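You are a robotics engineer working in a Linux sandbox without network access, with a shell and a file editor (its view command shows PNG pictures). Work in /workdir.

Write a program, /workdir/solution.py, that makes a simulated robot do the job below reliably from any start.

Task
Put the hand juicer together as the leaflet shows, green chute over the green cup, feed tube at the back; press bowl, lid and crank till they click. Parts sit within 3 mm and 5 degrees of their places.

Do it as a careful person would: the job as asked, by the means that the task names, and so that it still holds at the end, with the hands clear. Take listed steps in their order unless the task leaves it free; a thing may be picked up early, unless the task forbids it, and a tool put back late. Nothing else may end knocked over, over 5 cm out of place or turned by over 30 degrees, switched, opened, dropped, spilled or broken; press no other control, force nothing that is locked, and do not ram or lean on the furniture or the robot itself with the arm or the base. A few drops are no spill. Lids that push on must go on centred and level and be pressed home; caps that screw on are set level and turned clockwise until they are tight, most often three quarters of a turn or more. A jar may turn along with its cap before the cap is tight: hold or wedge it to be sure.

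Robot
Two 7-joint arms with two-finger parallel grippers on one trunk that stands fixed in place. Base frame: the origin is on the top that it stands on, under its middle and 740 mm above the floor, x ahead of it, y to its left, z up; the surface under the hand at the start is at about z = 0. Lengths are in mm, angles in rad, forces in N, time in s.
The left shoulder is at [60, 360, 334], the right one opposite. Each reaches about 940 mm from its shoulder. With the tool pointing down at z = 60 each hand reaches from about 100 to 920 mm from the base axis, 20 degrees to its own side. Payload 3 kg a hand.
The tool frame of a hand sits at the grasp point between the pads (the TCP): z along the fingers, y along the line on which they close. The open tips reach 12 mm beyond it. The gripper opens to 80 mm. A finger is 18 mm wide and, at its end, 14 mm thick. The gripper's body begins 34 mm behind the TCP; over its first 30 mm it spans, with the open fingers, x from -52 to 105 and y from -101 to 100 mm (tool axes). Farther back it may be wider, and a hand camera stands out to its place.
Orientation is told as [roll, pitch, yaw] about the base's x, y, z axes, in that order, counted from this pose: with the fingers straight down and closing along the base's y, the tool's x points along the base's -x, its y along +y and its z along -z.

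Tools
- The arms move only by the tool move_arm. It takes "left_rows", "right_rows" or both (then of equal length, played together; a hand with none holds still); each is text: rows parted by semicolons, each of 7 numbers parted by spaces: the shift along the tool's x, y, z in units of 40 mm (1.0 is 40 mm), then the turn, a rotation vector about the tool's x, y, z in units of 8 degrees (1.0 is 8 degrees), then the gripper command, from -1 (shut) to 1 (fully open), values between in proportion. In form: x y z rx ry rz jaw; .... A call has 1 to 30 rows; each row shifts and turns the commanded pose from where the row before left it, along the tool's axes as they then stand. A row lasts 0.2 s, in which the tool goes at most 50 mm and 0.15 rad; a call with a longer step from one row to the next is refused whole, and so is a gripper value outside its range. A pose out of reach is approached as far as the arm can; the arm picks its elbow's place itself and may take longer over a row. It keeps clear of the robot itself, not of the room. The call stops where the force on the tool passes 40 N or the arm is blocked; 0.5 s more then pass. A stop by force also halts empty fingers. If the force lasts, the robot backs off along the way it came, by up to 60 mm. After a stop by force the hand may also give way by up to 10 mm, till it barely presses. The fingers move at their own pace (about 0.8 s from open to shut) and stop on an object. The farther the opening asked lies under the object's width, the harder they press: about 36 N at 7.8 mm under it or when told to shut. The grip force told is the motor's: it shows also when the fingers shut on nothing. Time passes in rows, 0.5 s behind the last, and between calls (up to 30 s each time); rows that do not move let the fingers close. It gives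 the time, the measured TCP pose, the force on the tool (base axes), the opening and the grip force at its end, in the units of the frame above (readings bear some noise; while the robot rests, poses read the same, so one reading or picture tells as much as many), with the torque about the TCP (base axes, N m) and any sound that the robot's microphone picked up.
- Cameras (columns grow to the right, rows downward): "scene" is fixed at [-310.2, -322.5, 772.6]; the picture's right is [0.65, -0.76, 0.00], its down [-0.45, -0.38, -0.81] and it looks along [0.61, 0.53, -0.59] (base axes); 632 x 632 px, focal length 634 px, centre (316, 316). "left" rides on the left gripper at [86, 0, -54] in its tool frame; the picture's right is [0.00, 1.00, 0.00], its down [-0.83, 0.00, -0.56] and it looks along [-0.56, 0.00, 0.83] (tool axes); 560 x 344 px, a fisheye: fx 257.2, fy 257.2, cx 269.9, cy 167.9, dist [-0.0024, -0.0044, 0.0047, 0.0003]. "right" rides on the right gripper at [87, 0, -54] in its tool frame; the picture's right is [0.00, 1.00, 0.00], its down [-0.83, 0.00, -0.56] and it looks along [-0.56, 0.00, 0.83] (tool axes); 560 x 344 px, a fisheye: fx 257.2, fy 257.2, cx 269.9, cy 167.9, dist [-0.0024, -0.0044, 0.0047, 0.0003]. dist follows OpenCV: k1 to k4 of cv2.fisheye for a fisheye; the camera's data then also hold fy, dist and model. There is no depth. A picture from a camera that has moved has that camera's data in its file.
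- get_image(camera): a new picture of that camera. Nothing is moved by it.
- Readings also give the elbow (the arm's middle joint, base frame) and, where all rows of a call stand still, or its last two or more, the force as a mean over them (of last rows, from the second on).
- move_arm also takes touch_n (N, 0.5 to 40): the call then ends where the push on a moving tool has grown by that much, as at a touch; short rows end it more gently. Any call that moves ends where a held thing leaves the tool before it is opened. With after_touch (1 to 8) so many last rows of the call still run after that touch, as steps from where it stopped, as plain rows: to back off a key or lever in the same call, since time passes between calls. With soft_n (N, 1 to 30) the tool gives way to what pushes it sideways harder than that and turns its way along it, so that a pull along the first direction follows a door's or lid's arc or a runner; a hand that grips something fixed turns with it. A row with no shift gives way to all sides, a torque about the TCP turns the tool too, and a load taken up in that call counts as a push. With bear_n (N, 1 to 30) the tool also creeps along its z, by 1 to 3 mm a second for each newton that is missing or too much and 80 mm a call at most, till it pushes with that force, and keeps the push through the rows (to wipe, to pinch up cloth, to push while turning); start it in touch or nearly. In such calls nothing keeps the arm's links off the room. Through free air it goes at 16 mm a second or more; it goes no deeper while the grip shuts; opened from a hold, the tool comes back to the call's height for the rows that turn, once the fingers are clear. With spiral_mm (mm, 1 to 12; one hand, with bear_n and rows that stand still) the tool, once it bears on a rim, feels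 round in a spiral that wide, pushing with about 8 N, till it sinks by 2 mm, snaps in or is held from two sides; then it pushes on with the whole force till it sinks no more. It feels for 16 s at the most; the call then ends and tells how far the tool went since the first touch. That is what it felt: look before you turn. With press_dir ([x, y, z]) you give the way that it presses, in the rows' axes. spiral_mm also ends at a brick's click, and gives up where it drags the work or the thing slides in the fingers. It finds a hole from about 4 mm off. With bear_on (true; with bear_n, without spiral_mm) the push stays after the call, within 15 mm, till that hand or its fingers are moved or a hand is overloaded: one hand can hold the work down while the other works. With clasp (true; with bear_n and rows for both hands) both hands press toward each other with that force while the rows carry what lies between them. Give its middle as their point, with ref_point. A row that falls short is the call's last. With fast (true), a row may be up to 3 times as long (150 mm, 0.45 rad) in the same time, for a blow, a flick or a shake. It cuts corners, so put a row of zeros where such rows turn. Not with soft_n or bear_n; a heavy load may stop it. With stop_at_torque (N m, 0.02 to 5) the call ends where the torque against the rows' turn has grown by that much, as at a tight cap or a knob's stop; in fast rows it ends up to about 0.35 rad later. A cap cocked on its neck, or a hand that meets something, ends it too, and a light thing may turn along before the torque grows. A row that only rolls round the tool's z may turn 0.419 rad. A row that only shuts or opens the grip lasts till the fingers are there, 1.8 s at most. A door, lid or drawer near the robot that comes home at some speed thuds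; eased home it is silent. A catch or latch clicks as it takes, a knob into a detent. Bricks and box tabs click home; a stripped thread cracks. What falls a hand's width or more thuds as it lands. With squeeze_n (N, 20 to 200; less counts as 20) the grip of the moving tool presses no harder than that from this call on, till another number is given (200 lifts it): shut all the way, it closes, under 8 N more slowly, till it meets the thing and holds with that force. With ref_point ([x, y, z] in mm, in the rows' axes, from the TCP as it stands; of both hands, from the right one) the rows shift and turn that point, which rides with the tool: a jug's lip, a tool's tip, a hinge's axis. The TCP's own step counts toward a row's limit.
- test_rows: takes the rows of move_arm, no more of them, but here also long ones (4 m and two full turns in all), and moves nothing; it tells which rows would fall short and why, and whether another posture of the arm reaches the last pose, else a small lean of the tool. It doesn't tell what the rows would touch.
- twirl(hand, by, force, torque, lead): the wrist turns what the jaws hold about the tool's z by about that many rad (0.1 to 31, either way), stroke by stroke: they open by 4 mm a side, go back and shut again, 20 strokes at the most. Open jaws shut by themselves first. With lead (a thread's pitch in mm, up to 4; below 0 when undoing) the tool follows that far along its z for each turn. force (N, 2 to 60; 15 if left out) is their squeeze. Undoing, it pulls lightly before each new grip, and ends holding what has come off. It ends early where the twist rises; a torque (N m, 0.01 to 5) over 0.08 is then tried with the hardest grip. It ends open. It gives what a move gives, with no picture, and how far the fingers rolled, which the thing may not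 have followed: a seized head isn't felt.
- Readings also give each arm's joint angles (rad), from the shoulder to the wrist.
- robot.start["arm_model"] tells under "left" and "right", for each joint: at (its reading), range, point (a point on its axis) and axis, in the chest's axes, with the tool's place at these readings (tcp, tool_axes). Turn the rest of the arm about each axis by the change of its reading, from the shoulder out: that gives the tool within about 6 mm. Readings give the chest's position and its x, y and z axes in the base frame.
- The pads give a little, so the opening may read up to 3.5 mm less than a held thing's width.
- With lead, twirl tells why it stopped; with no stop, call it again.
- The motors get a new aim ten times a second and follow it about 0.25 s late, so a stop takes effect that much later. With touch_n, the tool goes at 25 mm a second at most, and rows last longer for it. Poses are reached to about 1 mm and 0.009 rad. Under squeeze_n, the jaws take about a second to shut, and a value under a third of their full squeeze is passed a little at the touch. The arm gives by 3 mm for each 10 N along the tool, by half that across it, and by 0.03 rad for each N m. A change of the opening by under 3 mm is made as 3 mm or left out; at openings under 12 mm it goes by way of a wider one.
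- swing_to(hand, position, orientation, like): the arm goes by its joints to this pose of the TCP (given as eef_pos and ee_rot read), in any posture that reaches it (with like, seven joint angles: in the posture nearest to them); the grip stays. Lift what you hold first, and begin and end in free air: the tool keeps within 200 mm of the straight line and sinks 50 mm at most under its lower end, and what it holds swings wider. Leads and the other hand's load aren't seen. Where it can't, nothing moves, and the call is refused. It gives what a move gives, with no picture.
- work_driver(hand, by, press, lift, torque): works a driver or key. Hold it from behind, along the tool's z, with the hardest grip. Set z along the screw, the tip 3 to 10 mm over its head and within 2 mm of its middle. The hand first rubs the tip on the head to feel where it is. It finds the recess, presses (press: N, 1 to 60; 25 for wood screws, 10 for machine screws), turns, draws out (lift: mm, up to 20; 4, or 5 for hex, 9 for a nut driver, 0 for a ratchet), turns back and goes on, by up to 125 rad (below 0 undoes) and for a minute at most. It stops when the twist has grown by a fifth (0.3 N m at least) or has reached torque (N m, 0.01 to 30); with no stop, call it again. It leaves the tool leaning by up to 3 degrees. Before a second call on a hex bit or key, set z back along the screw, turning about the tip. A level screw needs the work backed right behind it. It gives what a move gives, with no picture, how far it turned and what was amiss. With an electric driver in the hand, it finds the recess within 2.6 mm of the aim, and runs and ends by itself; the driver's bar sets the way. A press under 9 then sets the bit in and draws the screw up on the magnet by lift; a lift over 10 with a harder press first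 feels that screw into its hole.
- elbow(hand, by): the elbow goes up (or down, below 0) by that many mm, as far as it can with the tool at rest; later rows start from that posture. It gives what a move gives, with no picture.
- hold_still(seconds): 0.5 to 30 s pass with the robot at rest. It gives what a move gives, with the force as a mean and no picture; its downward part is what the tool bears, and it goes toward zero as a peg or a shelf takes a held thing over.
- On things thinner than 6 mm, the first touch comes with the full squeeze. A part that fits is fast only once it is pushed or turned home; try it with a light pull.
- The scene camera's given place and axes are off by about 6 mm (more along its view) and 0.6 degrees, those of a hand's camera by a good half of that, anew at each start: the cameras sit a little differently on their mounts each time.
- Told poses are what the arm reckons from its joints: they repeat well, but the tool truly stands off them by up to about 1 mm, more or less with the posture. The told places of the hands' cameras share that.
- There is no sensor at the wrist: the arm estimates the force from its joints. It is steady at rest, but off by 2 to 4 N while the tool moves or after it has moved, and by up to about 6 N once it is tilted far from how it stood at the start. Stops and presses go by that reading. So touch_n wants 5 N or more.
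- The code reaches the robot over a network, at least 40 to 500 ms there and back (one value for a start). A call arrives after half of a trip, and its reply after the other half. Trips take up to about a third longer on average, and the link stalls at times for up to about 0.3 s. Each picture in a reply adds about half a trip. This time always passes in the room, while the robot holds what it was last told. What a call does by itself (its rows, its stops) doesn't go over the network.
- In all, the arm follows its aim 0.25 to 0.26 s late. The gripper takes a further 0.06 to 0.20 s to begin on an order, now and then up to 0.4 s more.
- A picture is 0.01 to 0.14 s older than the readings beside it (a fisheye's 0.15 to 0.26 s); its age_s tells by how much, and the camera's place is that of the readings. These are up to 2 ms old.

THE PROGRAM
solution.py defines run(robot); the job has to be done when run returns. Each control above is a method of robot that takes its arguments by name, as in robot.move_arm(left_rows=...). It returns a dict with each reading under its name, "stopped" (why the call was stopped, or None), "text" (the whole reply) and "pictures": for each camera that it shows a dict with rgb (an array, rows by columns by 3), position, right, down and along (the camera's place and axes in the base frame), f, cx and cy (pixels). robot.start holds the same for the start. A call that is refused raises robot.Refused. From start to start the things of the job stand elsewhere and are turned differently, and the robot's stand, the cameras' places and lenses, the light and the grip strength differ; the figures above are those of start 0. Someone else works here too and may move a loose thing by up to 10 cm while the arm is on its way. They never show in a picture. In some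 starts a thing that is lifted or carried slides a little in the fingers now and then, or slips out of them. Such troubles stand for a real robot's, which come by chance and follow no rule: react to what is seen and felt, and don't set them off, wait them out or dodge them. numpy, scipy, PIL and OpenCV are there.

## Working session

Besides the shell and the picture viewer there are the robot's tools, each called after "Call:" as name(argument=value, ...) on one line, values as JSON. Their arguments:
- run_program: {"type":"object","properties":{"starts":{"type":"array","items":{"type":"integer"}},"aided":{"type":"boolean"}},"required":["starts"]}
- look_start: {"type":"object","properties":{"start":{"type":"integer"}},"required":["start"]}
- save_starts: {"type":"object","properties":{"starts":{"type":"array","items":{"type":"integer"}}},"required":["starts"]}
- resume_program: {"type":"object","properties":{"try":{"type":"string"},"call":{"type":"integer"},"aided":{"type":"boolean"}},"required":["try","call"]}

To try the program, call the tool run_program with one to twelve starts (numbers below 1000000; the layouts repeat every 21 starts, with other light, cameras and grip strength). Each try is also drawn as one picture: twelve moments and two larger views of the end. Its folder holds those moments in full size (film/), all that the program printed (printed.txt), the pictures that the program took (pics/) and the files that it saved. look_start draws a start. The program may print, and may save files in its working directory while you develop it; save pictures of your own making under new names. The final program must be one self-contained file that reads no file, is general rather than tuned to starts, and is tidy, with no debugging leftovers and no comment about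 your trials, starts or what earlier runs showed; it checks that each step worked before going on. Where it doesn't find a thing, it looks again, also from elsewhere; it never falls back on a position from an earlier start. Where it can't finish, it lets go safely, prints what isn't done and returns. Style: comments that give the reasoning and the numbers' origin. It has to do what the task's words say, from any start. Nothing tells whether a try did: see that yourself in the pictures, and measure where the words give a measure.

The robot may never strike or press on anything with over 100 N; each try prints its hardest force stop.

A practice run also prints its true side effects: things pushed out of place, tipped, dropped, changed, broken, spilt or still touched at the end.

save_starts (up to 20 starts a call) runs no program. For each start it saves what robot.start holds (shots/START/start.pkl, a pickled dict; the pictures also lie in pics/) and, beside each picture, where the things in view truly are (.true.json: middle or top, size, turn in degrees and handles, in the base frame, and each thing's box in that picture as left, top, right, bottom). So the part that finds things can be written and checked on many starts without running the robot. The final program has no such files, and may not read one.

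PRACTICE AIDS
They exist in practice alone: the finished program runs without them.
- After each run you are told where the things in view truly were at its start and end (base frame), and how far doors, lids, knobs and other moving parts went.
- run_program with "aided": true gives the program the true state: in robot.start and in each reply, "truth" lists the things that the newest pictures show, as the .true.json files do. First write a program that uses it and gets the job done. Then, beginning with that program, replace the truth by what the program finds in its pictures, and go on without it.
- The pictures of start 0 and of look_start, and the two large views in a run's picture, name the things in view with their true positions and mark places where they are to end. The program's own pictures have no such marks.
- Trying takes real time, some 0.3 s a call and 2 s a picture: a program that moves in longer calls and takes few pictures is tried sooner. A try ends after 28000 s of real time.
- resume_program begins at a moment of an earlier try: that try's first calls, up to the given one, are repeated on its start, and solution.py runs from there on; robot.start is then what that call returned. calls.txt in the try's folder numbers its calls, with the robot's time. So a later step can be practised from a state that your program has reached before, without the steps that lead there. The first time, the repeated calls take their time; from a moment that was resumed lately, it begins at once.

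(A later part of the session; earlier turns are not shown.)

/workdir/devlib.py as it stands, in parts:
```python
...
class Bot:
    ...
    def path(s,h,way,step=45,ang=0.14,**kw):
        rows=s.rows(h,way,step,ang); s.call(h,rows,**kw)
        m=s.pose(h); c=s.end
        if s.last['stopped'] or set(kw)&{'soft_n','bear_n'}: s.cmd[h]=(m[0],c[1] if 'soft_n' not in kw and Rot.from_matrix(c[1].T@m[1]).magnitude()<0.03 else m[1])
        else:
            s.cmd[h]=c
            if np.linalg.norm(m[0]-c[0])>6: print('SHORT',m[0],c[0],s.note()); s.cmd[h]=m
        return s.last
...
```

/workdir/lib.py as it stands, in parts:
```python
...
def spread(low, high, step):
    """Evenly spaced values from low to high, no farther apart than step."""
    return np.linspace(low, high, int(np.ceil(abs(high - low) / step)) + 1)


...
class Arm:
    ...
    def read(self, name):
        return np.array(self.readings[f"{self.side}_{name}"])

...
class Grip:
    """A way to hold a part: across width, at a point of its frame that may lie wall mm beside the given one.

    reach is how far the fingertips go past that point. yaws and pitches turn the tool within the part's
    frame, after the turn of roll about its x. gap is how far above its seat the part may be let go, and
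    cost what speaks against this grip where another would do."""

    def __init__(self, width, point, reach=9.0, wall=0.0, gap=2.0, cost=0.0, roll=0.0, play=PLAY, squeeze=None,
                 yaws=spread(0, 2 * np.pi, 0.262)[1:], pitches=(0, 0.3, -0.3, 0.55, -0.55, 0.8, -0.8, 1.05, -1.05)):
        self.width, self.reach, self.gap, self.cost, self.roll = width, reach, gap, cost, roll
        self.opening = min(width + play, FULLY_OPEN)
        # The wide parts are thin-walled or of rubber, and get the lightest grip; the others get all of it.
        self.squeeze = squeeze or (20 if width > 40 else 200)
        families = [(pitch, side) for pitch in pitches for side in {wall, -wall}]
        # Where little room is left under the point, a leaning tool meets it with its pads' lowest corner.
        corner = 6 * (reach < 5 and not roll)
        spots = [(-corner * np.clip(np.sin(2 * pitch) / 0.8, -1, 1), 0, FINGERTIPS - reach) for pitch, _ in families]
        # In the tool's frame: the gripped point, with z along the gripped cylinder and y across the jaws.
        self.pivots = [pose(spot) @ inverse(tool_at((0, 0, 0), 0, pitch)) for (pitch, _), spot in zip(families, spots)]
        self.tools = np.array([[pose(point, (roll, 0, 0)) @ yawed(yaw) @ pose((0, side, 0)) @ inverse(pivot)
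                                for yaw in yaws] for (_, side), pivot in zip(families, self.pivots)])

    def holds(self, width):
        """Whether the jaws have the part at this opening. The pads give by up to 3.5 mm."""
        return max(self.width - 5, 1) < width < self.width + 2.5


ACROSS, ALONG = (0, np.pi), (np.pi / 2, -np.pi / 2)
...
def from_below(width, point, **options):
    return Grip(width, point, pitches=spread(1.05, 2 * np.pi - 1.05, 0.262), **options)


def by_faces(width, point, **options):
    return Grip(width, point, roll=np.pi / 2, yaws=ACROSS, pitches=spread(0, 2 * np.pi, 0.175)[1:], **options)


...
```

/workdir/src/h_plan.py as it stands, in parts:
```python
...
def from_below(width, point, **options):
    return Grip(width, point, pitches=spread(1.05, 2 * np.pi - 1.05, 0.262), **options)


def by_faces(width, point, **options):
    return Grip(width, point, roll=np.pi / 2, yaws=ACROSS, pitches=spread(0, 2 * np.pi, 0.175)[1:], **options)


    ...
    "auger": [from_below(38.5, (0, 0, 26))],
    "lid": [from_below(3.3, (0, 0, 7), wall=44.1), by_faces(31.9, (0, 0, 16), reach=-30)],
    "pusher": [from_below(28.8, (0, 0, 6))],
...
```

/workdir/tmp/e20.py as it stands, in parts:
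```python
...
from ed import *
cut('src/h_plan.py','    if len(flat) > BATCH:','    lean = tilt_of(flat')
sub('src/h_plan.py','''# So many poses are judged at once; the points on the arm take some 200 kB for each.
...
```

View /workdir/tmp/o.png

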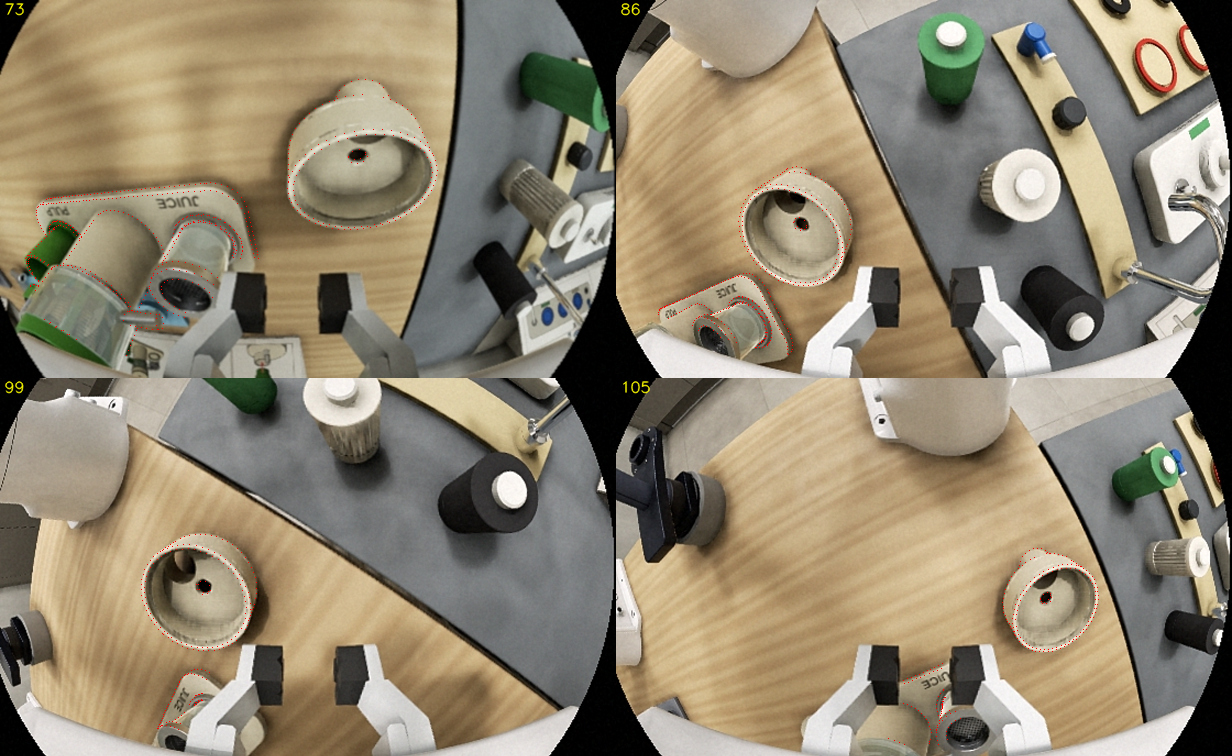

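```bash
cd /workdir && python3 - <<'E'
p='src/h_plan.py'; s=open(p).read()
def sub(a,b):
    global s
    assert s.count(a)==1,a
    s=s.replace(a,b)
sub('''    "lid": [from_below(3.3, (0, 0, 7), wall=44.1), by_faces(31.9, (0, 0, 16), reach=-30)],''',
'''    # Behind the ledge that rests on the bowl, the lid's skirt is twice as thick as at its rim.
    "lid": [from_below(6.7, (0, 0, 7), wall=42.3), by_faces(31.9, (0, 0, 16), reach=-30)],''')
open(p,'w').write(s)
E
grep -n "holds(" src/*.py; sed -n 470,556p src/i_job.py
```

```text
src/h_plan.py:46:    def holds(self, width):
src/h_plan.py:184:    def holds(self, count):
src/h_plan.py:290:        pairs = [(first, last) for first in start.holds(6) for last in goal.holds(50)
src/i_job.py:490:        if not hold.grip.holds(arm.width):
src/i_job.py:554:        if not hold.grip.holds(hold.arm.width):
src/i_job.py:669:            if not self.hold.grip.holds(arm.width):
        """Draws a part out of a place where no grasp is possible."""
        for arm, tool, shift in drags(self.room, self.arms, name)[:6]:
            self.use(arm)
            arm.opening = 0
            if arm.reaches([*self.route(arm, tool), tool, shifted(tool, shift)]):
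                self.travel(arm, shifted(tool, 20 * UP))
                arm.move(shifted(tool, -6 * UP), step=2, touch_n=TOUCH)
                # The arm's give turns 2 mm past the touch into a steady push of about 7 N.
                pressing = shifted(arm.aim, -2 * UP)
                arm.move(pressing, shifted(pressing, shift), step=6)
                arm.snags.append(tool)
                self.things[name] = shifted(self.things[name], shift)
                return

    # -- Taking and putting -----------------------------------------------------------------------

    def grasp(self, hold, frame):
        """Shuts the jaws on a part that has the given pose. Returns whether they have it."""
        arm = hold.arm
        arm.grip(0, squeeze_n=hold.grip.squeeze)
        if not hold.grip.holds(arm.width):
            arm.grip(hold.grip.opening)
            return False
        # The jaws have pulled the part into their middle.
        held = inverse(arm.tool) @ frame
        self.hold, self.held = hold, shifted(held, (0, -apply(held, (hold.local @ hold.pivot)[:3, 3])[1], 0))
        return True

    def take(self, hold):
        """Goes down to a part, with two looks on the way, and grips it."""
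        arm, name, grip = hold.arm, hold.name, hold.grip

        def tool(height=0.0):
            return shifted(above_table(self.things[name] @ hold.local, grip.opening), height * UP)

        arm.opening = grip.opening
        views = []
        # A fallen part may lie on something, and only a look from another side tells how high it is.
        if tilt_of(self.things[name]) > 0.1 and self.step_aside(arm, tool(HIGH_LOOK), hold.spot.maps, 70):
            views.append(arm.look())
        self.travel(arm, tool(HIGH_LOOK))
        for height, lower, doubt in ((HIGH_LOOK, LOW_LOOK, 3), (LOW_LOOK, 0, 1.5)):
            views.append(arm.look())
            self.confirm(name, views, doubt)
            if height == HIGH_LOOK:
                self.mind_neighbours(name, views[-1])
            if length(apply(tool(), BODY) - apply(hold.tool, BODY)).max() > 5:
                spot = Spot(self.room, [arm], name, self.things[name], grips=[grip])
                if spot.costs[arm, grip][hold.pick] > hold.cost + 1:
                    # Else the hand might go to and fro between two sides that each make the other look better.
                    arm.snags.append(hold.tool)
                    raise Setback(f"the {name} lies otherwise than it seemed")
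            arm.move(tool(height), tool(lower), touch_n=TOUCH)
            miss = (arm.tool - tool(lower))[:3, 3]
            if length(miss[:2]) > 4 or miss[2] > 2.2:
                arm.snags.append(tool())
                raise Setback(f"the hand didn't get down to the {name}")
        if name == "crank" and grip not in GRIPS[name]:
            # Its height is in doubt by a few mm, and it would spring out of too shallow a grip. So the
            # fingertips go on till they touch what it lies on, or are 10 mm past its middle.
            arm.move(above_table(tool(grip.reach - 10), grip.opening), step=2, touch_n=TOUCH)
        if not self.grasp(hold, self.things[name]):
            arm.snags.append(tool())
            raise Setback(f"the grip on the {name} failed")
        return views[-1]

    def unpeg(self, before):
        """Draws the crank off its peg on the draining board. It hangs askew there, and so it may jam and
        take the board along. before is a view from LOW_LOOK above the grasp."""
        arm, crank = self.hold.arm, self.things["crank"]
        for share in (1, 0.5, 1.5):
            tool = crank @ about(12 * UP, [(0, share * np.arcsin(crank[2, 0]), 0)])[0] @ inverse(self.held)
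            arm.move(tool, shifted(tool, LOW_LOOK * UP), step=4)
            # A board that has come along fills much more of the picture than before.
            if arm.look().share_of("blue") < 1.3 * before.share_of("blue") + 0.005:
                return
            arm.move(tool, step=4, touch_n=TOUCH)
        self.let_go()
        raise Setback("the crank sticks to its peg")

    def in_hand(self):
        """Looks how the part sits in the hand, and returns that view. The pads fix it but for sliding along them."""
        hold, shape = self.hold, SHAPES[self.hold.name]
        view = hold.arm.look()
        if not hold.grip.holds(hold.arm.width):
            raise Setback(f"the {hold.name} has slipped out")
        # The jaws drag a part round a little as they shut, but a round part's turn can't be told.
```

```bash
cd /workdir && python3 - <<'E'
p='src/h_plan.py'; s=open(p).read()
def sub(a,b):
    global s
    assert s.count(a)==1,a
    s=s.replace(a,b)
sub('''    cost what speaks against this grip where another would do."""''',
'''    cost what speaks against this grip where another would do. Caught askew, the part may seem wider by askew."""''')
sub('''                 yaws=spread(0, 2 * np.pi, 0.262)[1:], pitches=(0, 0.3, -0.3, 0.55, -0.55, 0.8, -0.8, 1.05, -1.05)):
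        self.width, self.reach, self.gap, self.cost, self.roll = width, reach, gap, cost, roll
''','''                 yaws=spread(0, 2 * np.pi, 0.262)[1:], pitches=(0, 0.3, -0.3, 0.55, -0.55, 0.8, -0.8, 1.05, -1.05),
                 askew=2.5):
        self.width, self.reach, self.gap, self.cost, self.roll, self.askew = width, reach, gap, cost, roll, askew
''')
sub("< width < self.width + 2.5","< width < self.width + self.askew")
sub("pitches=spread(1.05, 2 * np.pi - 1.05, 0.262), **options)","pitches=spread(1.05, 2 * np.pi - 1.05, 0.262), askew=4.5, **options)")
sub('''    return Grip(width, point, roll=np.pi / 2, yaws=ACROSS, pitches=spread(0, 2 * np.pi, 0.175)[1:], **options)''',
'''    return Grip(width, point, roll=np.pi / 2, yaws=ACROSS, pitches=spread(0, 2 * np.pi, 0.175)[1:], askew=4.5,
                **options)''')
open(p,'w').write(s)
E
python3 build.py && awk 'length>120' lib.py; ls runs/052_start243/*.pkl | grep state | tr '\n' ' '
cat > solution.py <<'E'
import sys; sys.path.insert(0,'/workdir')
import devjob
def run(robot): devjob.run(robot,'/workdir/runs/052_start243/state_lid429.pkl')
E
```

```text
runs/052_start243/state_auger.pkl runs/052_start243/state_bowl.pkl runs/052_start243/state_cage.pkl runs/052_start243/state_clear84.pkl runs/052_start243/state_clear_cup.pkl runs/052_start243/state_green_cup.pkl runs/052_start243/state_inspect190.pkl runs/052_start243/state_inspect406.pkl runs/052_start243/state_lid.pkl runs/052_start243/state_lid429.pkl runs/052_start243/state_lid452.pkl runs/052_start243/state_lid475.pkl runs/052_start243/state_lid506.pkl runs/052_start243/state_lid524.pkl runs/052_start243/state_lid548.pkl runs/052_start243/state_lid571.pkl runs/052_start243/state_lid592.pkl runs/052_start243/state_lid615.pkl runs/052_start243/state_lid638.pkl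 runs/052_start243/state_lid656.pkl runs/052_start243/state_lid683.pkl runs/052_start243/state_lid709.pkl runs/052_start243/state_lid736.pkl runs/052_start243/state_ring.pkl runs/052_start243/state_sieve.pkl runs/052_start243/state_strainer.pkl runs/052_start243/state_washer.pkl 
```

Call:
resume_program(try="052_start243", call=429, aided=true)

```text
start 243: the program ran to its end; ended at 875 s after 203 calls; force stops 0; side effects: none; picture: runs/053_start243/film.png
truly, at the start (base frame, mm): juicer stand middle [369.0, 132.0, 58.0], turned -90.0 degrees; clear juice cup middle [351.0, -101.0, 26.0], turned -136.0 degrees; green pulp cup middle [353.0, -188.0, 26.0], turned -88.0 degrees; pip sieve middle [118.0, 130.0, 9.0], turned -7.0 degrees; orange sealing ring middle [478.0, 115.0, 20.0], turned -90.0 degrees; green wiper cage middle [249.0, 5.0, 26.0], turned 18.0 degrees; steel strainer middle [191.0, 248.0, 31.0], turned 74.0 degrees; brown auger middle [170.0, -149.0, 48.0], turned -135.0 degrees; white thrust washer middle [478.0, 40.0, 20.0], turned -90.0 degrees; green pusher middle [561.0, -200.0, 16.0], turned -160.0 degrees; juicing bowl middle [478.0, 298.0, 23.0], turned -90.0 degrees; juicer lid middle [316.0, 345.0, 26.0], turned -92.0 degrees; crank middle [471.0, -156.0, 16.0], turned -8.0 degrees; large white ring middle [458.0, -278.0, 20.0], turned -90.0 degrees; large white ring middle [458.0, -342.0, 20.0], turned -90.0 degrees; leaflet middle [642.0, 75.0, 133.0], turned -90.0 degrees
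truly, at the end (base frame, mm): juicer stand middle [369.0, 132.0, 58.0], turned -90.0 degrees; clear juice cup middle [369.0, 217.0, 38.0], turned -91.0 degrees; green pulp cup middle [369.0, 47.0, 38.0], turned 168.0 degrees; pip sieve middle [368.0, 217.0, 63.0], turned 53.0 degrees; green wiper cage middle [369.0, 132.0, 116.0], turned 19.0 degrees; steel strainer middle [369.0, 132.0, 121.0], turned 15.0 degrees; brown auger middle [369.0, 132.0, 146.0], turned -138.0 degrees; green pusher middle [396.0, 132.0, 176.0], turned -55.0 degrees; juicing bowl middle [369.0, 131.0, 109.0], turned -90.0 degrees; juicer lid middle [369.0, 132.0, 152.0], turned -90.0 degrees; crank middle [368.0, 91.0, 204.0], turned -92.0 degrees; leaflet middle [642.0, -550.0, 133.0], turned -90.0 degrees; large white ring middle [458.0, -342.0, 20.0], turned -90.0 degrees; small white ring middle [393.0, -342.0, 20.0], turned -90.0 degrees
```

```bash
cd /workdir && python3 sm.py 53; grep "== bowl" runs/052_start246/log.txt runs/052_start241/log.txt runs/052_start247/log.txt
cat > solution.py <<'E'
import sys; sys.path.insert(0,'/workdir')
import devjob
def run(robot): devjob.run(robot,'/workdir/runs/052_start246/state_bowl.pkl',drop={'bowl':[((1.3,0,0),130)],'cage':[((0,1.3,0),130)],'lid':[((0,1.3,0),110)]})
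E
```

```text
053_start243: | lid#430 R1relay 0.1/0.0 snap | pusher#502 R 0.0/0.0 | crank#532 R2relay 0.2/0.2 hand[16]0.41 MISS[0.9, 0.4, -0.5, -2.0] snap | inspect#605 fit_[22,0.15 {end t875 real 523 swings 53}
runs/052_start246/log.txt:== bowl call 290 t393 real 868
runs/052_start241/log.txt:== bowl call 220 t290 real 777
runs/052_start247/log.txt:== bowl call 217 t350 real 807
```

Call:
resume_program(try="052_start246", call=290, aided=true)

```text
start 246: the program ran to its end; ended at 2060 s after 1166 calls; force stops 0; side effects: none; picture: runs/054_start246/film.png
truly, at the start (base frame, mm): juicer stand middle [347.0, 74.0, 58.0], turned -92.0 degrees; clear juice cup middle [295.0, -121.0, 26.0], turned -97.0 degrees; green pulp cup middle [377.0, -180.0, 26.0], turned -91.0 degrees; pip sieve middle [564.0, -255.0, 9.0], turned 53.0 degrees; orange sealing ring middle [470.0, 123.0, 20.0], turned -89.0 degrees; green wiper cage middle [292.0, 275.0, 26.0], turned 97.0 degrees; steel strainer middle [146.0, 240.0, 31.0], turned -85.0 degrees; brown auger middle [273.0, -196.0, 48.0], turned 44.0 degrees; white thrust washer middle [472.0, 48.0, 20.0], turned -89.0 degrees; green pusher middle [385.0, -95.0, 16.0], turned -136.0 degrees; juicing bowl middle [429.0, 321.0, 23.0], turned 51.0 degrees; juicer lid middle [132.0, 7.0, 26.0], turned 40.0 degrees; crank middle [473.0, -64.0, 39.0], turned -89.0 degrees; leaflet middle [637.0, 81.0, 133.0], turned -92.0 degrees; large white ring middle [458.0, -278.0, 20.0], turned -90.0 degrees; small white ring middle [393.0, -278.0, 20.0], turned -90.0 degrees
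truly, at the end (base frame, mm): juicer stand middle [347.0, 74.0, 58.0], turned -92.0 degrees; clear juice cup middle [350.0, 158.0, 38.0], turned -80.0 degrees; green pulp cup middle [345.0, -10.0, 38.0], turned -91.0 degrees; pip sieve middle [350.0, 158.0, 63.0], turned -173.0 degrees; green wiper cage middle [347.0, 75.0, 116.0], turned -16.0 degrees; steel strainer middle [347.0, 74.0, 121.0], turned 20.0 degrees; brown auger middle [347.0, 74.0, 146.0], turned 43.0 degrees; white thrust washer middle [347.0, 75.0, 150.0], turned -31.0 degrees; green pusher middle [385.0, -95.0, 16.0], turned -136.0 degrees; juicing bowl middle [347.0, 72.0, 109.0], turned -91.0 degrees; juicer lid middle [221.0, 376.0, 46.0], turned -88.0 degrees; crank middle [473.0, -64.0, 39.0], turned -89.0 degrees; leaflet middle [642.0, -550.0, 133.0], turned -90.0 degrees; large white ring middle [458.0, -342.0, 20.0], turned -90.0 degrees; small white ring middle [393.0, -342.0, 20.0], turned -90.0 degrees
Trying again, as dropped on purpose.
Trying again, as dropped on purpose.
Trying again, as dropped on purpose.
Trying again, as the lid didn't pass to the other hand.
Trying again, as the lid didn't pass to the other hand.
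Trying again, as the lid didn't pass to the other hand.
Trying again, as the lid didn't pass to the other hand.
Trying again, as the lid didn't pass to the other hand.
Trying again, as the lid didn't pass to the other hand.
Trying again, as the lid didn't pass to the other hand.
Trying again, as the lid didn't pass to the other hand.
Trying again, as the lid has slipped out.
Trying again, as the lid isn't where it was.
Trying again, as the right arm didn't get to [ 458. -400.  460.].
Trying again, as there is no way to take the lid.
Stopped, as the lid has been tried too often. Not done: lid, pusher, crank.
```

```bash
cd /workdir && python3 sm.py 54
```

```text
054_start246: | bowl#291 L 0.0/0.0 {DROPPING bowl} <#306 79.9  thud []> !!dropped on purpose {refind bowl [2, 3] True 509 242 45 tilt 3.1 err 3.6 1.0 -1.4 m0.54/0.68 20s} | inspect#323 | bowl#346 L1relay 0.8/0.0 snap | cage#414 R 0.0/0.0 {DROPPING cage} <#428 3.6   ['right hand out of reach,']> <#429 79.6  thud []> !!dropped on purpose {refind cage [18, 19] False 18s} {refind cage [36, 37] True 9 110 38 tilt 1.6 err 0.0 -0.6 0.9 m0.39/0.50 81s} | inspect#528 MISS[1.9, 0.1, 0.1] | cage#550 R2relay 0.9/0.0 | straine#616 t t R 0.5/0.6 | auger#662 R 0.6/0.6 | washer#686 R1 0.3/0.3 | lid#710 R 0.6/0.6 {DROPPING lid} <#727 36.4 stopped in row 10 (right hand): the arm was blocked (hand on something outside)  ['the right wrist leant on something, up to 38 N']> <#728 79.9  thud []> !!dropped on purpose {refind lid [63, 64] True 143 -21 45 tilt 2.8 err 2.6 -0.9 0.0 m0.31/0.54 20s} | inspect#753 MISS[-2.0, 0.9, 0.1] fit_[67,0.14 !!NOT SITTING MISS[1.9, 0.1, 0.1] MISS[1.9, 0.1, 0.1] | lid#795 L1relay 0.2/0.0 m0.32(v72) m0.30(v73) hand[74]0.48 !!the lid didn't pass to the other hand L1 0.2/0.2 | lid#853 L1relay 0.2/0.0 m0.30(v78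) m0.26(v79) !!the lid didn't pass to the other hand L1 0.2/0.2 SLID[81](0.40>0.51 #3) hand[82]0.49 | lid#912 R1relay 0.1/0.0 m0.34(v85) !!the lid didn't pass to the other hand R1 0.1/0.1 hand[87]0.48 | lid#970 R1relay 0.1/0.0 m0.35(v91) !!the lid didn't pass to the other hand R1 0.1/0.1 hand[93]0.48 hand[94]0.48 | lid#1025 L1relay 0.2/0.0 m0.32(v96) m0.27(v97) !!the lid didn't pass to the other hand L1 0.2/0.2 | lid#1079 L1relay 0.2/0.0 !!the lid didn't pass to the other hand L1 0.2/0.2 SLID[105](0.32>0.59 #1) | lid#1136 L1relay 0.2/0.0 m0.31(v108) m0.26(v109) hand[110]0.47 !!the lid didn't pass to the other hand L1 0.2/0.2 | lid#1203 R1relay 0.1/0.0 m0.33(v115) !!the lid didn't pass to the other hand R1 0.1/0.1 <#1249 0.0 stopped (right hand): the held thing left the tool; the commanded pose is now the measured one thud swung> !!the lid has slipped out {refind lid [117, 118] True 148 90 46 tilt 2.8 err -0.6 -0.2 0.9 m0.32/0.66 13s} | inspect#1264 MISS[-2.0, 0.9, 0.1] MISS[1.9, 0.1, 0.1] | lid#1287 R1relay 0.2/0.0 m0.31(v124) m0.30(v125) <#1310 0.0 stopped in row 5 (right hand): the held thing left the tool  []> !!the lid has slipped out {refind lid [126, 127] True -32 110 61 tilt 2.6 err -240.1 -265.5 -6.7 m0.37/0.47 12s} | inspect#1324 MISS[-2.0, 0.9, 0.1] MISS[1.9, 0.1, 0.1] | lid#1347 t*23 R1relay 0.3/0.0 {REFUSED #1396 swing_to -40 151 141 } m0.05(v132) {refind lid [132] False 4s} !!the lid isn't where it was {REFUSED #1403 swing_to 191 156 196 } <#1404 22.3   ['right hand out of reach,']> !!the right arm didn't get to [ 458. -400.  460.] t*8 {REFUSED #1441 swing_to -19 159 284 } {refind lid [133, 134] True 2 249 40 tilt 1.1 err -215.5 -104.5 5.6 m0.39/0.51 9s} | lid#1444 {no plan} !!there is no way to take the lid !!the lid has been tried too often {end t2060 real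 1822 swings 322}
```

```bash
cd /workdir; awk '/== lid call 795/,/== lid call 970/' runs/054_start246/log.txt | cut -c1-170; awk '/== lid call 430/,/== pusher/' runs/053_start243/log.txt | cut -c1-170
```

```text
== lid call 795 t1113 real 928
  plan lid left grip 1relay cost 3.7 lean 0.19 0.01 to 346 74 129
    sight confirm lid [71, 72] merit 0.32 score 0.64 at 142.7 -20.5 46.5 step 0.0 -0.0 1.4 err 2.7 -0.9 1.4
      #813 t1140 l {'touch_n': 6.0} pos 168.5 10.9 90.0 F -0.6 0.0 -0.3 w 23.0   []
    sight confirm lid [71, 72, 73] merit 0.30 score 0.58 at 142.5 -20.2 46.2 step -0.4 0.3 -0.3 err 2.3 -0.7 1.1
      #816 t1145 l {'touch_n': 6.0} pos 166.6 13.7 49.2 F -0.6 -0.5 0.5 w 23.0   []
      #817 t1147 l {'squeeze_n': 200} pos 166.7 13.8 49.5 F -0.3 -0.1 1.1 w 6.5   []
    fit in_hand [74] score 0.48 shown 0.80 step -0.2 0.2 0.3 / 0.0 -1.5 1.2
    fit in_hand [74] score 0.49 shown 0.80 step 0.9 -0.2 -0.6 / 0.0 -2.6 2.1
    fit in_hand [74] score 0.24 shown 0.79 step -2.3 -0.2 -0.5 / 0.0 -9.2 1.1
    fit in_hand [74] score 0.42 shown 0.79 step -2.5 0.4 -0.7 / 0.1 11.9 2.6
    fit in_hand [74] score 0.12 shown 0.82 step -0.3 -0.0 1.6 / 0.0 11.5 1.9
    fit in_hand [74] score 0.19 shown 0.78 step -2.5 -0.3 -2.6 / 0.0 4.6 5.9
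    held err 1.6 -0.2 1.7 stand err -0.7 -0.4 1.1 y0.6
      #830 t1169 r {'touch_n': 6.0} pos 447.0 -52.8 390.8 F 2.8 -1.8 -3.7 w 52.6 stopped in row 2 (right hand): TOUCH  []
  !! the lid didn't pass to the other hand
  plan lid left grip 1 cost 0.7 lean 0.19 0.16 to 142 -20 46
    fit in_hand [75] score 0.55 shown 0.79 step -0.1 -0.3 0.0 / 0.1 0.0 0.9
    fit in_hand [75] score 0.55 shown 0.80 step -1.1 -0.5 -1.1 / -0.1 -1.1 -1.8
    fit in_hand [75] score 0.31 shown 0.79 step -1.1 -0.3 -1.2 / 0.0 -9.4 0.9
    fit in_hand [75] score 0.34 shown 0.78 step -3.8 -0.1 -0.9 / 0.1 16.1 1.4
    fit in_hand [75] score 0.23 shown 0.81 step -0.8 -0.3 -3.4 / 0.0 -18.4 -1.7
    fit in_hand [75] score 0.19 shown 0.82 step 0.8 -0.1 12.6 / 0.0 2.3 0.6
    held err 1.2 0.4 -0.4 stand err -0.7 -0.4 1.1 y0.6
    fit in_hand [76] score 0.50 shown 0.80 step 0.1 -0.1 -0.1 / -0.0 0.1 -0.2
    fit in_hand [76] score 0.49 shown 0.79 step -0.2 -0.1 -0.1 / -0.0 0.2 -0.6
    fit in_hand [76] score 0.35 shown 0.78 step -3.7 -0.6 0.0 / 0.0 -13.2 2.2
    fit in_hand [76] score 0.30 shown 0.78 step -0.1 -0.2 -2.1 / 0.1 17.1 5.2
    fit in_hand [76] score 0.18 shown 0.83 step -12.4 -0.1 -3.7 / 0.0 -5.8 -1.2
    fit in_hand [76] score 0.21 shown 0.79 step -5.4 0.1 2.8 / 0.0 18.0 4.0
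    held err 1.3 0.8 -0.1 stand err -0.7 -0.4 1.1 y0.6
      #850 t1196 l {'touch_n': 6.0} pos 165.9 12.6 49.4 F 0.0 -0.4 2.2 w 6.1   []
== lid call 853 t1200 real 1010
  plan lid left grip 1relay cost 3.6 lean 0.23 0.01 to 346 74 129
    sight confirm lid [77, 78] merit 0.30 score 0.63 at 142.9 -23.1 46.7 step 1.7 -1.0 1.1 err 2.9 -1.0 1.6
      #872 t1229 l {'touch_n': 6.0} pos 173.9 3.3 93.0 F -0.1 -1.3 1.3 w 23.0   []
    sight confirm lid [77, 78, 79] merit 0.26 score 0.56 at 142.7 -22.9 46.3 step -0.3 0.3 -0.4 err 2.6 -0.6 1.2
      #875 t1234 l {'touch_n': 6.0} pos 173.8 3.4 52.5 F -0.7 -0.1 0.8 w 23.0   []
      #876 t1235 l {'squeeze_n': 200} pos 173.7 3.5 52.4 F -0.6 0.2 1.0 w 6.5   []
    fit in_hand [80] score 0.56 shown 0.80 step -0.1 -0.1 0.2 / 0.2 0.4 0.6
    fit in_hand [80] score 0.55 shown 0.80 step -2.3 -0.1 0.2 / 0.2 0.4 -2.3
    fit in_hand [80] score 0.30 shown 0.81 step -0.9 -0.7 -2.4 / 0.0 -9.7 -0.4
    fit in_hand [80] score 0.58 shown 0.79 step 1.9 -0.1 -0.1 / 0.1 14.6 3.2
    fit in_hand [80] score 0.26 shown 0.75 step -4.9 0.0 -8.3 / 0.0 -5.7 -2.5
    fit in_hand [80] score 0.22 shown 0.74 step -0.2 -0.1 -7.7 / 0.0 1.7 0.2
    held err 1.1 0.5 1.2 stand err -0.7 -0.4 1.1 y0.6
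      #889 t1257 r {'touch_n': 6.0} pos 475.6 2.0 328.6 F 2.0 -4.5 -2.6 w 52.6 stopped in row 2 (right hand): TOUCH  []
  !! the lid didn't pass to the other hand
  plan lid left grip 1 cost 1.3 lean 0.23 0.24 to 143 -23 46
    fit in_hand [81] score 0.40 shown 0.79 step -0.5 0.6 -0.2 / 0.0 -0.9 1.9
    fit in_hand [81] score 0.51 shown 0.80 step 0.9 -0.4 -0.3 / 0.1 -4.1 1.3
    fit in_hand [81] score 0.20 shown 0.88 step 5.2 -0.2 -7.9 / 0.0 -12.2 -3.1
    fit in_hand [81] score 0.51 shown 0.79 step 1.1 -0.4 -0.4 / 0.0 10.2 1.6
    fit in_hand [81] score 0.24 shown 0.83 step -9.5 -0.2 -1.9 / 0.0 -4.8 -2.1
    fit in_hand [81] score 0.30 shown 0.79 step -4.3 0.2 4.0 / -0.0 19.2 1.0
    held err 1.0 0.9 1.2 stand err -0.7 -0.4 1.1 y0.6
    fit in_hand [82] score 0.49 shown 0.80 step 0.3 0.3 1.3 / 0.1 -1.3 0.8
    fit in_hand [82] score 0.53 shown 0.79 step 2.1 0.5 1.4 / 0.2 -1.7 3.4
    fit in_hand [82] score 0.31 shown 0.80 step 1.4 -0.3 -1.6 / 0.0 -10.9 3.0
    fit in_hand [82] score 0.41 shown 0.80 step -1.3 -0.3 0.5 / -0.0 11.9 -0.8
    fit in_hand [82] score 0.14 shown 0.86 step -9.9 -0.3 2.8 / 0.0 6.0 0.9
    fit in_hand [82] score 0.23 shown 0.79 step -5.4 0.3 2.9 / 0.0 16.2 4.2
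    held err 1.5 0.6 -0.6 stand err -0.7 -0.4 1.1 y0.6
      #909 t1286 l {'touch_n': 6.0} pos 172.6 4.6 52.6 F 0.5 -1.7 0.7 w 6.1 stopped in row 6 (left hand): TOUCH  []
== lid call 912 t1289 real 1103
  plan lid right grip 1relay cost 3.8 lean 0.12 0.01 to 346 74 129
    sight confirm lid [83, 84] merit 0.40 score 0.67 at 140.8 -23.2 46.4 step -1.3 0.5 1.0 err -0.4 -0.9 1.3
      #930 t1317 r {'touch_n': 6.0} pos 154.4 18.1 85.7 F 0.6 0.4 -0.5 w 22.3   []
    sight confirm lid [83, 84, 85] merit 0.34 score 0.63 at 140.5 -23.3 46.2 step -0.3 -0.1 -0.3 err -0.7 -1.0 1.0
      #933 t1321 r {'touch_n': 6.0} pos 152.2 18.4 44.5 F 2.7 0.2 0.5 w 22.3   []
      #934 t1322 r {'squeeze_n': 200} pos 152.3 18.4 44.6 F 2.9 0.5 0.6 w 6.5   []
    fit in_hand [86] score 0.57 shown 0.78 step -0.3 -0.2 0.2 / 0.1 0.1 0.5
    fit in_hand [86] score 0.57 shown 0.78 step -1.8 -0.2 0.2 / 0.1 0.1 -1.4
    fit in_hand [86] score 0.36 shown 0.79 step 0.1 -0.2 -2.4 / 0.0 -10.2 0.9
    fit in_hand [86] score 0.31 shown 0.79 step -1.1 -0.4 3.0 / 0.0 10.1 -3.6
    fit in_hand [86] score 0.21 shown 0.91 step 0.8 -0.3 3.1 / 0.0 -8.8 -1.4
    fit in_hand [86] score 0.24 shown 0.74 step 5.1 -0.5 1.4 / 0.0 -12.3 0.2
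    held err -1.4 -0.8 -0.0 stand err -0.7 -0.4 1.1 y0.6
      #947 t1346 l {'touch_n': 6.0} pos 465.7 -16.5 266.9 F 2.7 -2.7 3.1 w 53.3 stopped in row 2 (left hand): TOUCH  []
  !! the lid didn't pass to the other hand
  plan lid right grip 1 cost 0.8 lean 0.12 0.10 to 141 -23 46
    fit in_hand [87] score 0.48 shown 0.77 step -0.1 0.4 0.3 / -0.0 0.8 -0.0
    fit in_hand [87] score 0.49 shown 0.77 step -1.9 0.2 0.1 / -0.1 1.4 -2.5
    fit in_hand [87] score 0.43 shown 0.79 step -1.5 0.1 -2.1 / -0.0 -9.7 -0.9
    fit in_hand [87] score 0.33 shown 0.78 step -0.5 0.0 2.2 / -0.1 9.5 -2.9
    fit in_hand [87] score 0.23 shown 0.94 step 6.1 0.0 9.5 / -0.0 2.3 -0.6
    fit in_hand [87] score 0.23 shown 0.74 step 5.0 -0.1 2.0 / 0.0 -9.9 -0.8
    held err -1.2 -0.4 -0.1 stand err -0.7 -0.4 1.1 y0.6
    fit in_hand [88] score 0.52 shown 0.77 step -0.1 0.0 0.1 / -0.1 0.2 0.1
    fit in_hand [88] score 0.50 shown 0.77 step -1.9 0.0 0.1 / -0.1 0.2 -2.4
    fit in_hand [88] score 0.38 shown 0.76 step -3.4 0.5 1.0 / 0.0 -14.2 1.8
    fit in_hand [88] score 0.45 shown 0.79 step -1.9 0.2 -1.2 / 0.1 17.0 -1.2
    fit in_hand [88] score 0.23 shown 0.91 step -3.8 -0.2 2.7 / 0.0 6.2 3.1
    fit in_hand [88] score 0.20 shown 0.74 step 0.8 -0.2 4.4 / 0.0 -10.8 1.0
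    held err -1.0 -0.1 -0.2 stand err -0.7 -0.4 1.1 y0.6
      #967 t1375 r {'touch_n': 6.0} pos 153.6 18.9 44.8 F 1.4 2.1 1.9 w 6.5   []
== lid call 970 t1378 real 1179
== lid call 430 t587 real 301
  plan lid right grip 1relay cost 3.3 lean 0.09 0.01 to 369 134 129
    sight confirm lid [0, 1] merit 0.43 score 0.79 at 309.4 343.7 46.8 step 0.2 1.2 1.4 err -0.3 2.0 1.7
      #447 t613 r {'touch_n': 6.0} pos 300.3 302.0 83.7 F 1.4 0.8 0.9 w 22.4   []
    sight confirm lid [0, 1, 2] merit 0.39 score 0.75 at 309.1 343.6 46.7 step -0.3 -0.0 1.3 err -0.6 1.9 1.6
      #450 t618 r {'touch_n': 6.0} pos 299.1 302.1 43.3 F 0.6 -0.1 1.0 w 22.4   []
      #451 t619 r {'squeeze_n': 200} pos 299.1 302.1 43.4 F 0.4 0.0 1.1 w 6.6   []
    fit in_hand [3] score 0.57 shown 0.79 step 0.6 -0.3 0.5 / -0.0 0.2 0.4
    fit in_hand [3] score 0.58 shown 0.79 step 1.5 -0.3 0.5 / 0.0 0.3 -0.8
    fit in_hand [3] score 0.40 shown 0.80 step -3.3 0.0 3.5 / 0.0 -12.6 1.3
    fit in_hand [3] score 0.41 shown 0.80 step -3.5 0.0 3.7 / -0.0 16.1 1.5
    fit in_hand [3] score 0.31 shown 0.79 step -2.9 -0.1 1.9 / -0.0 -15.0 0.2
    fit in_hand [3] score 0.27 shown 0.74 step -1.2 -0.0 1.0 / -0.0 20.8 -3.4
    held err -0.4 -0.9 -0.4 stand err 0.5 2.1 0.7 y-0.1
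      #462 t639 l {'touch_n': 6.0} pos 459.2 146.4 280.0 F -2.9 -2.3 -3.1 w 53.2   []
      #463 t641 l {'squeeze_n': 200} pos 459.3 146.2 279.9 F -3.0 -2.5 -1.8 w 36.4   []
    fit in_hand [4] score 0.65 shown 0.84 step 0.2 0.3 1.0 / 0.0 -1.5 -1.8
    fit in_hand [4] score 0.65 shown 0.84 step 0.1 0.3 1.0 / 0.0 -1.6 -1.8
    held err 1.3 0.3 -0.6 y0.1 stand err 0.5 2.1 0.7 y-0.1
    fit fit_near [4] score 0.66 shown 0.57 step 0.9 -0.8 -1.1 / -0.2 0.3 0.4
    fit in_hand [5] score 0.64 shown 0.84 step -0.1 0.0 0.1 / 0.0 -0.3 0.1
    fit in_hand [5] score 0.64 shown 0.84 step -0.1 0.0 0.1 / 0.0 -0.3 0.1
    held err 0.4 0.5 -0.8 y0.5 stand err -0.3 1.2 -1.1 y0.3
    fit fit_near [5] score 0.73 shown 0.44 step 0.0 -0.0 -1.0 / -0.1 0.1 0.1
      #479 t662 l {'touch_n': 6.0} pos 396.4 133.9 203.3 F -1.6 -1.0 -0.4 w 36.4   []
      #480 t664 l {'touch_n': 6.0} pos 396.9 133.0 175.9 F -2.9 -1.2 2.2 w 36.4 stopped in row 1 (left hand): TOUCH  []
    fit fit_near [6] score 0.70 shown 0.46 step 0.0 0.0 -1.2 / -0.1 0.2 0.0
    fit sits [6] score 0.66 shown 0.94 step -0.0 -0.3 0.2 / -0.1 0.1 0.4
    TRUE miss -1.0 0.0 2.3 y0.0 stand err -0.3 1.1 -1.2 y0.4
  plan lid right grip press cost 2.3 lean 0.01 0.01 to 369 133 127
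    fit fit_near [7] score 0.63 shown 0.99 step 0.9 -1.8 0.5 / -0.2 0.0 -0.4
      #500 t690 r {'touch_n': 22} pos 368.0 133.3 171.1 F 0.3 0.6 2.6 w 49.7 stopped in row 5 (right hand): TOUCH snap []
== pusher call 502 t692 real 380
```

```bash
cd /workdir && sed -n 125,320p src/h_plan.py
```

```text
def effort(room, maps, arm, tools, opening, meeting=False):
    """How awkward it is for an arm to come down to each of many poses or, at a meeting of the hands, to
    come in from its own side."""
    flat, own_side = tools.reshape(-1, 4, 4), np.sign(arm.kinematics.shoulder[1])
    lean = tilt_of(flat @ FINGERS_DOWN)
    if meeting:
        inward = -own_side * flat[:, 1, 2]
        costs, starts = np.where((inward > -0.05) & (lean < 1.9), 1 - inward, np.inf), drawn_back(flat, STANDOFF)
    else:
        # The right arm waits ahead of its own foot, where the left one can't come close.
        near_other = np.maximum(-60 - flat[:, 1, 3], 0) / 100 * (arm.side == "left")
        # A camera that looks out level can't judge how far off things are.
        low_camera = 8 * np.maximum(np.arccos(np.clip(-flat[:, 2, :3] @ AXIS, -1, 1)) - 1.15, 0)
        costs = np.where(lean < 1.5, lean * (0.6 + lean) + near_other + low_camera, np.inf)
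        starts = shifted(flat, HIGH_LOOK * UP)
    usable = np.flatnonzero(np.isfinite(costs))
    for stage in (starts, flat):
        if not len(usable):
            return costs.reshape(tools.shape[:-2])
        angles, strain = arm.kinematics.solve(stage[usable])
        costs[usable] += strain / 2
        usable, angles = usable[np.isfinite(strain)], angles[np.isfinite(strain)]
        # A hand that draws back from a meeting takes its wrist toward the wall.
        if meeting or stage is flat:
            # The points on the arm take some 500 kB for each pose, so the poses go in batches.
            for some in (slice(first, first + 50) for first in range(0, len(usable), 50)):
                fingers = apply(stage[usable[some]], finger_points(opening))
                costs[usable[some]] += room.crowding(maps, fingers, arm.kinematics.hull(angles[some]))
    # Each further mishap at a pose counts for less, or a few of them would bar all that is near it.
    costs += 3 * np.sqrt(sum(kinship(flat, snag) ** 2 for snag in arm.snags))
    return costs.reshape(tools.shape[:-2])


class Spot:
    """A pose of a part, and how awkward each grasp is there for each arm: to take the part or, with
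    leaving, to let it go. things stands in for the room's, if they will lie elsewhere by then."""

    def __init__(self, room, arms, name, frame, leaving=False, grips=None, things=None):
        self.room, self.name, self.frame, self.leaving = room, name, frame, leaving
        self.is_seat = self.is_held = False
        is_fallen = tilt_of(frame) > FALLEN or name == "crank"
        self.fallen_grips = FALLEN_GRIPS.get(name, []) if is_fallen and not grips else []
        heights, cloud = room.heights(name, things), apply(frame, room.clouds[name])
        self.maps = room.widened(heights if leaving else np.maximum(heights, room.tops(cloud)))
        # How far beside and above its place the part has to start, to be clear of what it goes onto or into.
        self.detour = room.detour(name, frame)
        self.entry = room.depth(self.maps[1], cloud + self.detour)
        self.costs = {(arm, grip): grip.cost / 2 + effort(room, self.maps, arm, self.tools(grip), grip.opening)
                      for arm in arms for grip in grips or GRIPS[name] + self.fallen_grips}
        for (_, grip), costs in self.costs.items():
            if name in LONG and self.fallen_grips and grip in GRIPS[name]:
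                costs += RELAY

    @property
    def cost(self):
        return min(costs.min() for costs in self.costs.values())

    def tools(self, grip):
        return shifted(above_table(self.frame @ grip.tools, grip.opening), self.leaving * grip.gap * UP)

    def holds(self, count):
        """The least awkward grasps with each arm and grip."""
        return [Hold(self, arm, grip, pick) for (arm, grip), costs in self.costs.items()
                for pick in sorted(map(tuple, np.argwhere(np.isfinite(costs))), key=costs.__getitem__)[:count]]


class Hold:
    """One grasp of a part at a spot. pick is its family and its yaw among the grip's tool poses."""

    def __init__(self, spot, arm, grip, pick):
        self.spot, self.arm, self.grip, self.pick = spot, arm, grip, pick
        self.name, self.cost = spot.name, spot.costs[arm, grip][pick]
        # The tool's pose in the part's frame, and the gripped point's in the tool's.
        self.local, self.pivot = grip.tools[pick], grip.pivots[pick[0]]

    @property
    def tool(self):
        return self.spot.tools(self.grip)[self.pick]

    def put_off(self, by):
        """Adds to this grasp's cost, and a little to that of its like."""
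        costs = self.spot.costs[self.arm, self.grip]
        costs += 0.7 * kinship(self.spot.tools(self.grip), self.tool)
        costs[self.pick] += by

    def taken(self):
        """The spot as it is once the part is in the hand: only this grasp is left."""
        spot = copy.copy(self.spot)
        costs = np.full(self.grip.tools.shape[:2], np.inf)
        costs[self.pick] = 0
        spot.costs, spot.is_held = {(self.arm, self.grip): costs}, True
        return spot

    def swivelled(self, local):
        """The hold that is most like a given pose of the tool in the part's frame."""
        turns = length(rotvec(inverse(local) @ self.grip.tools[:, self.pick[1]]))
        apart = turns + length((self.grip.tools[:, self.pick[1]] - local)[:, :3, 3]) / 100
        if apart[self.pick[0]] < apart.min() + 0.1:
            return self
        return Hold(self.spot, self.arm, self.grip, (apart.argmin(), self.pick[1]))

    def brushes(self, other):
        """Whether this hand, coming or going along its open fingers, would brush the part or a hand that holds it."""
        ends = np.array([self.local, drawn_back(self.local, STANDOFF)])
        fingers, solids = finger_points(self.grip.opening), finger_boxes(other.grip.width) + BODY_SOLIDS
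        for points, margin in ((fingers, 3.5), (BODY, 10)):
            lines = apply(inverse(other.local) @ ends, points)
            if any(solid.blocks(*lines, -margin).any() for solid in solids):
                return True
        return SHAPES[self.name].hides(*apply(ends, np.vstack([fingers, BODY])), -1).any()


def drags(room, arms, name):
    """Ways to drag a part, with the shut fingertips on its top, to where it can be taken. Each is an arm,
    its pose on the part and its shift from there, and the best come first."""
    frame, heights, choices = room.things[name], room.heights(without=name), []
    cloud, maps = apply(frame, room.clouds[name]), room.widened(heights)
    top = cloud[np.argmax(cloud[:, 2] - 0.1 * length((cloud - cloud.mean(0))[:, :2]))]
    stances = lattice(spread(0, 2 * np.pi, 0.27)[1:], spread(-0.8, 0.8, 0.4), [FINGERTIPS])
    tools = np.array([tool_at(top + height * UP, yaw, pitch) for yaw, pitch, height in stances])
    firsts = {arm: effort(room, maps, arm, tools, 0) for arm in arms}
    for far, way in itertools.product((60, 120), heading(spread(0, 2 * np.pi, 0.53)[1:])):
        is_free = room.depth(heights, cloud + spread(10, far, 10)[:, None, None] * way).max() < 2
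        if is_free and room.bare[room.cells(top + far * way)]:
            # Across its axis, a part that lies on its side would roll out from under the fingers.
            rolling = abs(np.cross(way, frame[:3, 2])[2])
            onward = 2 * Spot(room, arms, name, shifted(frame, far * way)).cost + 6 * rolling
            for arm in arms if onward < np.inf else ():
                costs = firsts[arm] + effort(room, maps, arm, shifted(tools, far * way), 0)
                choices.append((costs.min() + onward, arm, tools[costs.argmin()], far * way))
    return [drag for cost, *drag in sorted(choices, key=lambda choice: choice[0]) if cost < np.inf]


@cache
def offers(arm):
    """Unstrained tool poses over the middle of the bench, in which an arm may hold a part out to the other."""
    random = np.random.default_rng(0)
    tools = poses(random.uniform((280, -80, 260), (450, 120, 420), (12000, 3)), Rotation.random(12000, 0).as_rotvec())
    tools = tools[(tools[:, 1, 2] * np.sign(arm.kinematics.shoulder[1]) < -0.3) & (tools[:, 2, 2] < 0.3)]
    return tools[arm.kinematics.solve(tools)[1] < 2.5]


class Carry:
    """The best way to get a part from one spot to another: its first and last holds. A round part may be
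    turned on its way. A fallen part may be passed on in mid air: then offer is the first hand's pose
    there, and passed the hold that the other takes."""

    def __init__(self, start, goal, busy_arm=None):
        self.cost, self.passed = np.inf, None
        for arm, grip in (key for key in start.costs if key in goal.costs):
            # A change of arms takes time, so it has to be worth something.
            totals = start.costs[arm, grip][:, :, None] + goal.costs[arm, grip][:, None] + 0.4 * (arm is not busy_arm)
            if start.name in CORES or grip.roll:
                totals = np.where(np.eye(totals.shape[1], dtype=bool), totals, np.inf)
            if totals.min() < self.cost:
                family, first, last = np.unravel_index(totals.argmin(), totals.shape)
                self.first, self.last = Hold(start, arm, grip, (family, first)), Hold(goal, arm, grip, (family, last))
                self.cost = totals.min()
        if start.fallen_grips and not start.is_held and tilt_of(goal.frame) < FALLEN:
            for first, passed, last in itertools.islice(self.relays(start, goal), 60):
                if self.meet(first, passed):
                    self.first, self.passed, self.last, self.cost = first, passed, last, first.cost + last.cost + RELAY
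                    break

    def relays(self, start, goal):
        """The holds with which two hands can have the part at once, the best first, so long as they beat one hand."""
        pairs = [(first, last) for first in start.holds(6) for last in goal.holds(50)
                 if first.grip in start.fallen_grips and last.grip not in goal.fallen_grips
                 and first.arm is not last.arm and first.cost + last.cost + RELAY < self.cost]
        tried = set()
        for first, last in sorted(pairs, key=lambda pair: pair[0].cost + pair[1].cost):
            family, yaw = last.pick
            for yaw in [yaw] if goal.name in CORES else range(0, last.grip.tools.shape[1], 2):
                if (key := (first, last.grip, family, yaw)) not in tried and len(tried) < 1500:
                    tried.add(key)
                    passed = Hold(goal, last.arm, last.grip, (family, yaw))
                    if not (passed.brushes(first) or first.brushes(passed)):
                        yield first, passed, last

    def meet(self, first, passed):
        """Looks for an offer that suits both arms. Returns whether there is one."""
        arms, spot, frames = (first.arm, passed.arm), first.spot, offers(first.arm) @ inverse(first.local)
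        tools = np.array([frames @ first.local, frames @ passed.local])
        # The part's weight would swivel it between the second hand's pads, unless it hangs straight down.
        costs = 0.5 * tilt_of(frames) + 2 * np.abs((np.cross(frames[:, :3, 2], UP) * tools[1, :, :3, 1]).sum(1))
        for arm, own in zip(arms[::-1], tools[::-1]):
            costs[costs < 5] += effort(spot.room, spot.maps, arm, own[costs < 5], FULLY_OPEN, meeting=True)
        for index in np.argsort(costs)[:min((costs < 5).sum(), 8)]:
            hulls = [arm.kinematics.hull(arm.kinematics.solve(own[[index]])[0])[0] for arm, own in zip(arms, tools)]
            if all(KDTree(one).query(other[len(BODY):])[0].min() > 45 for one, other in (hulls, hulls[::-1])):
                self.offer = tools[0, index]
                return True
        return False
```

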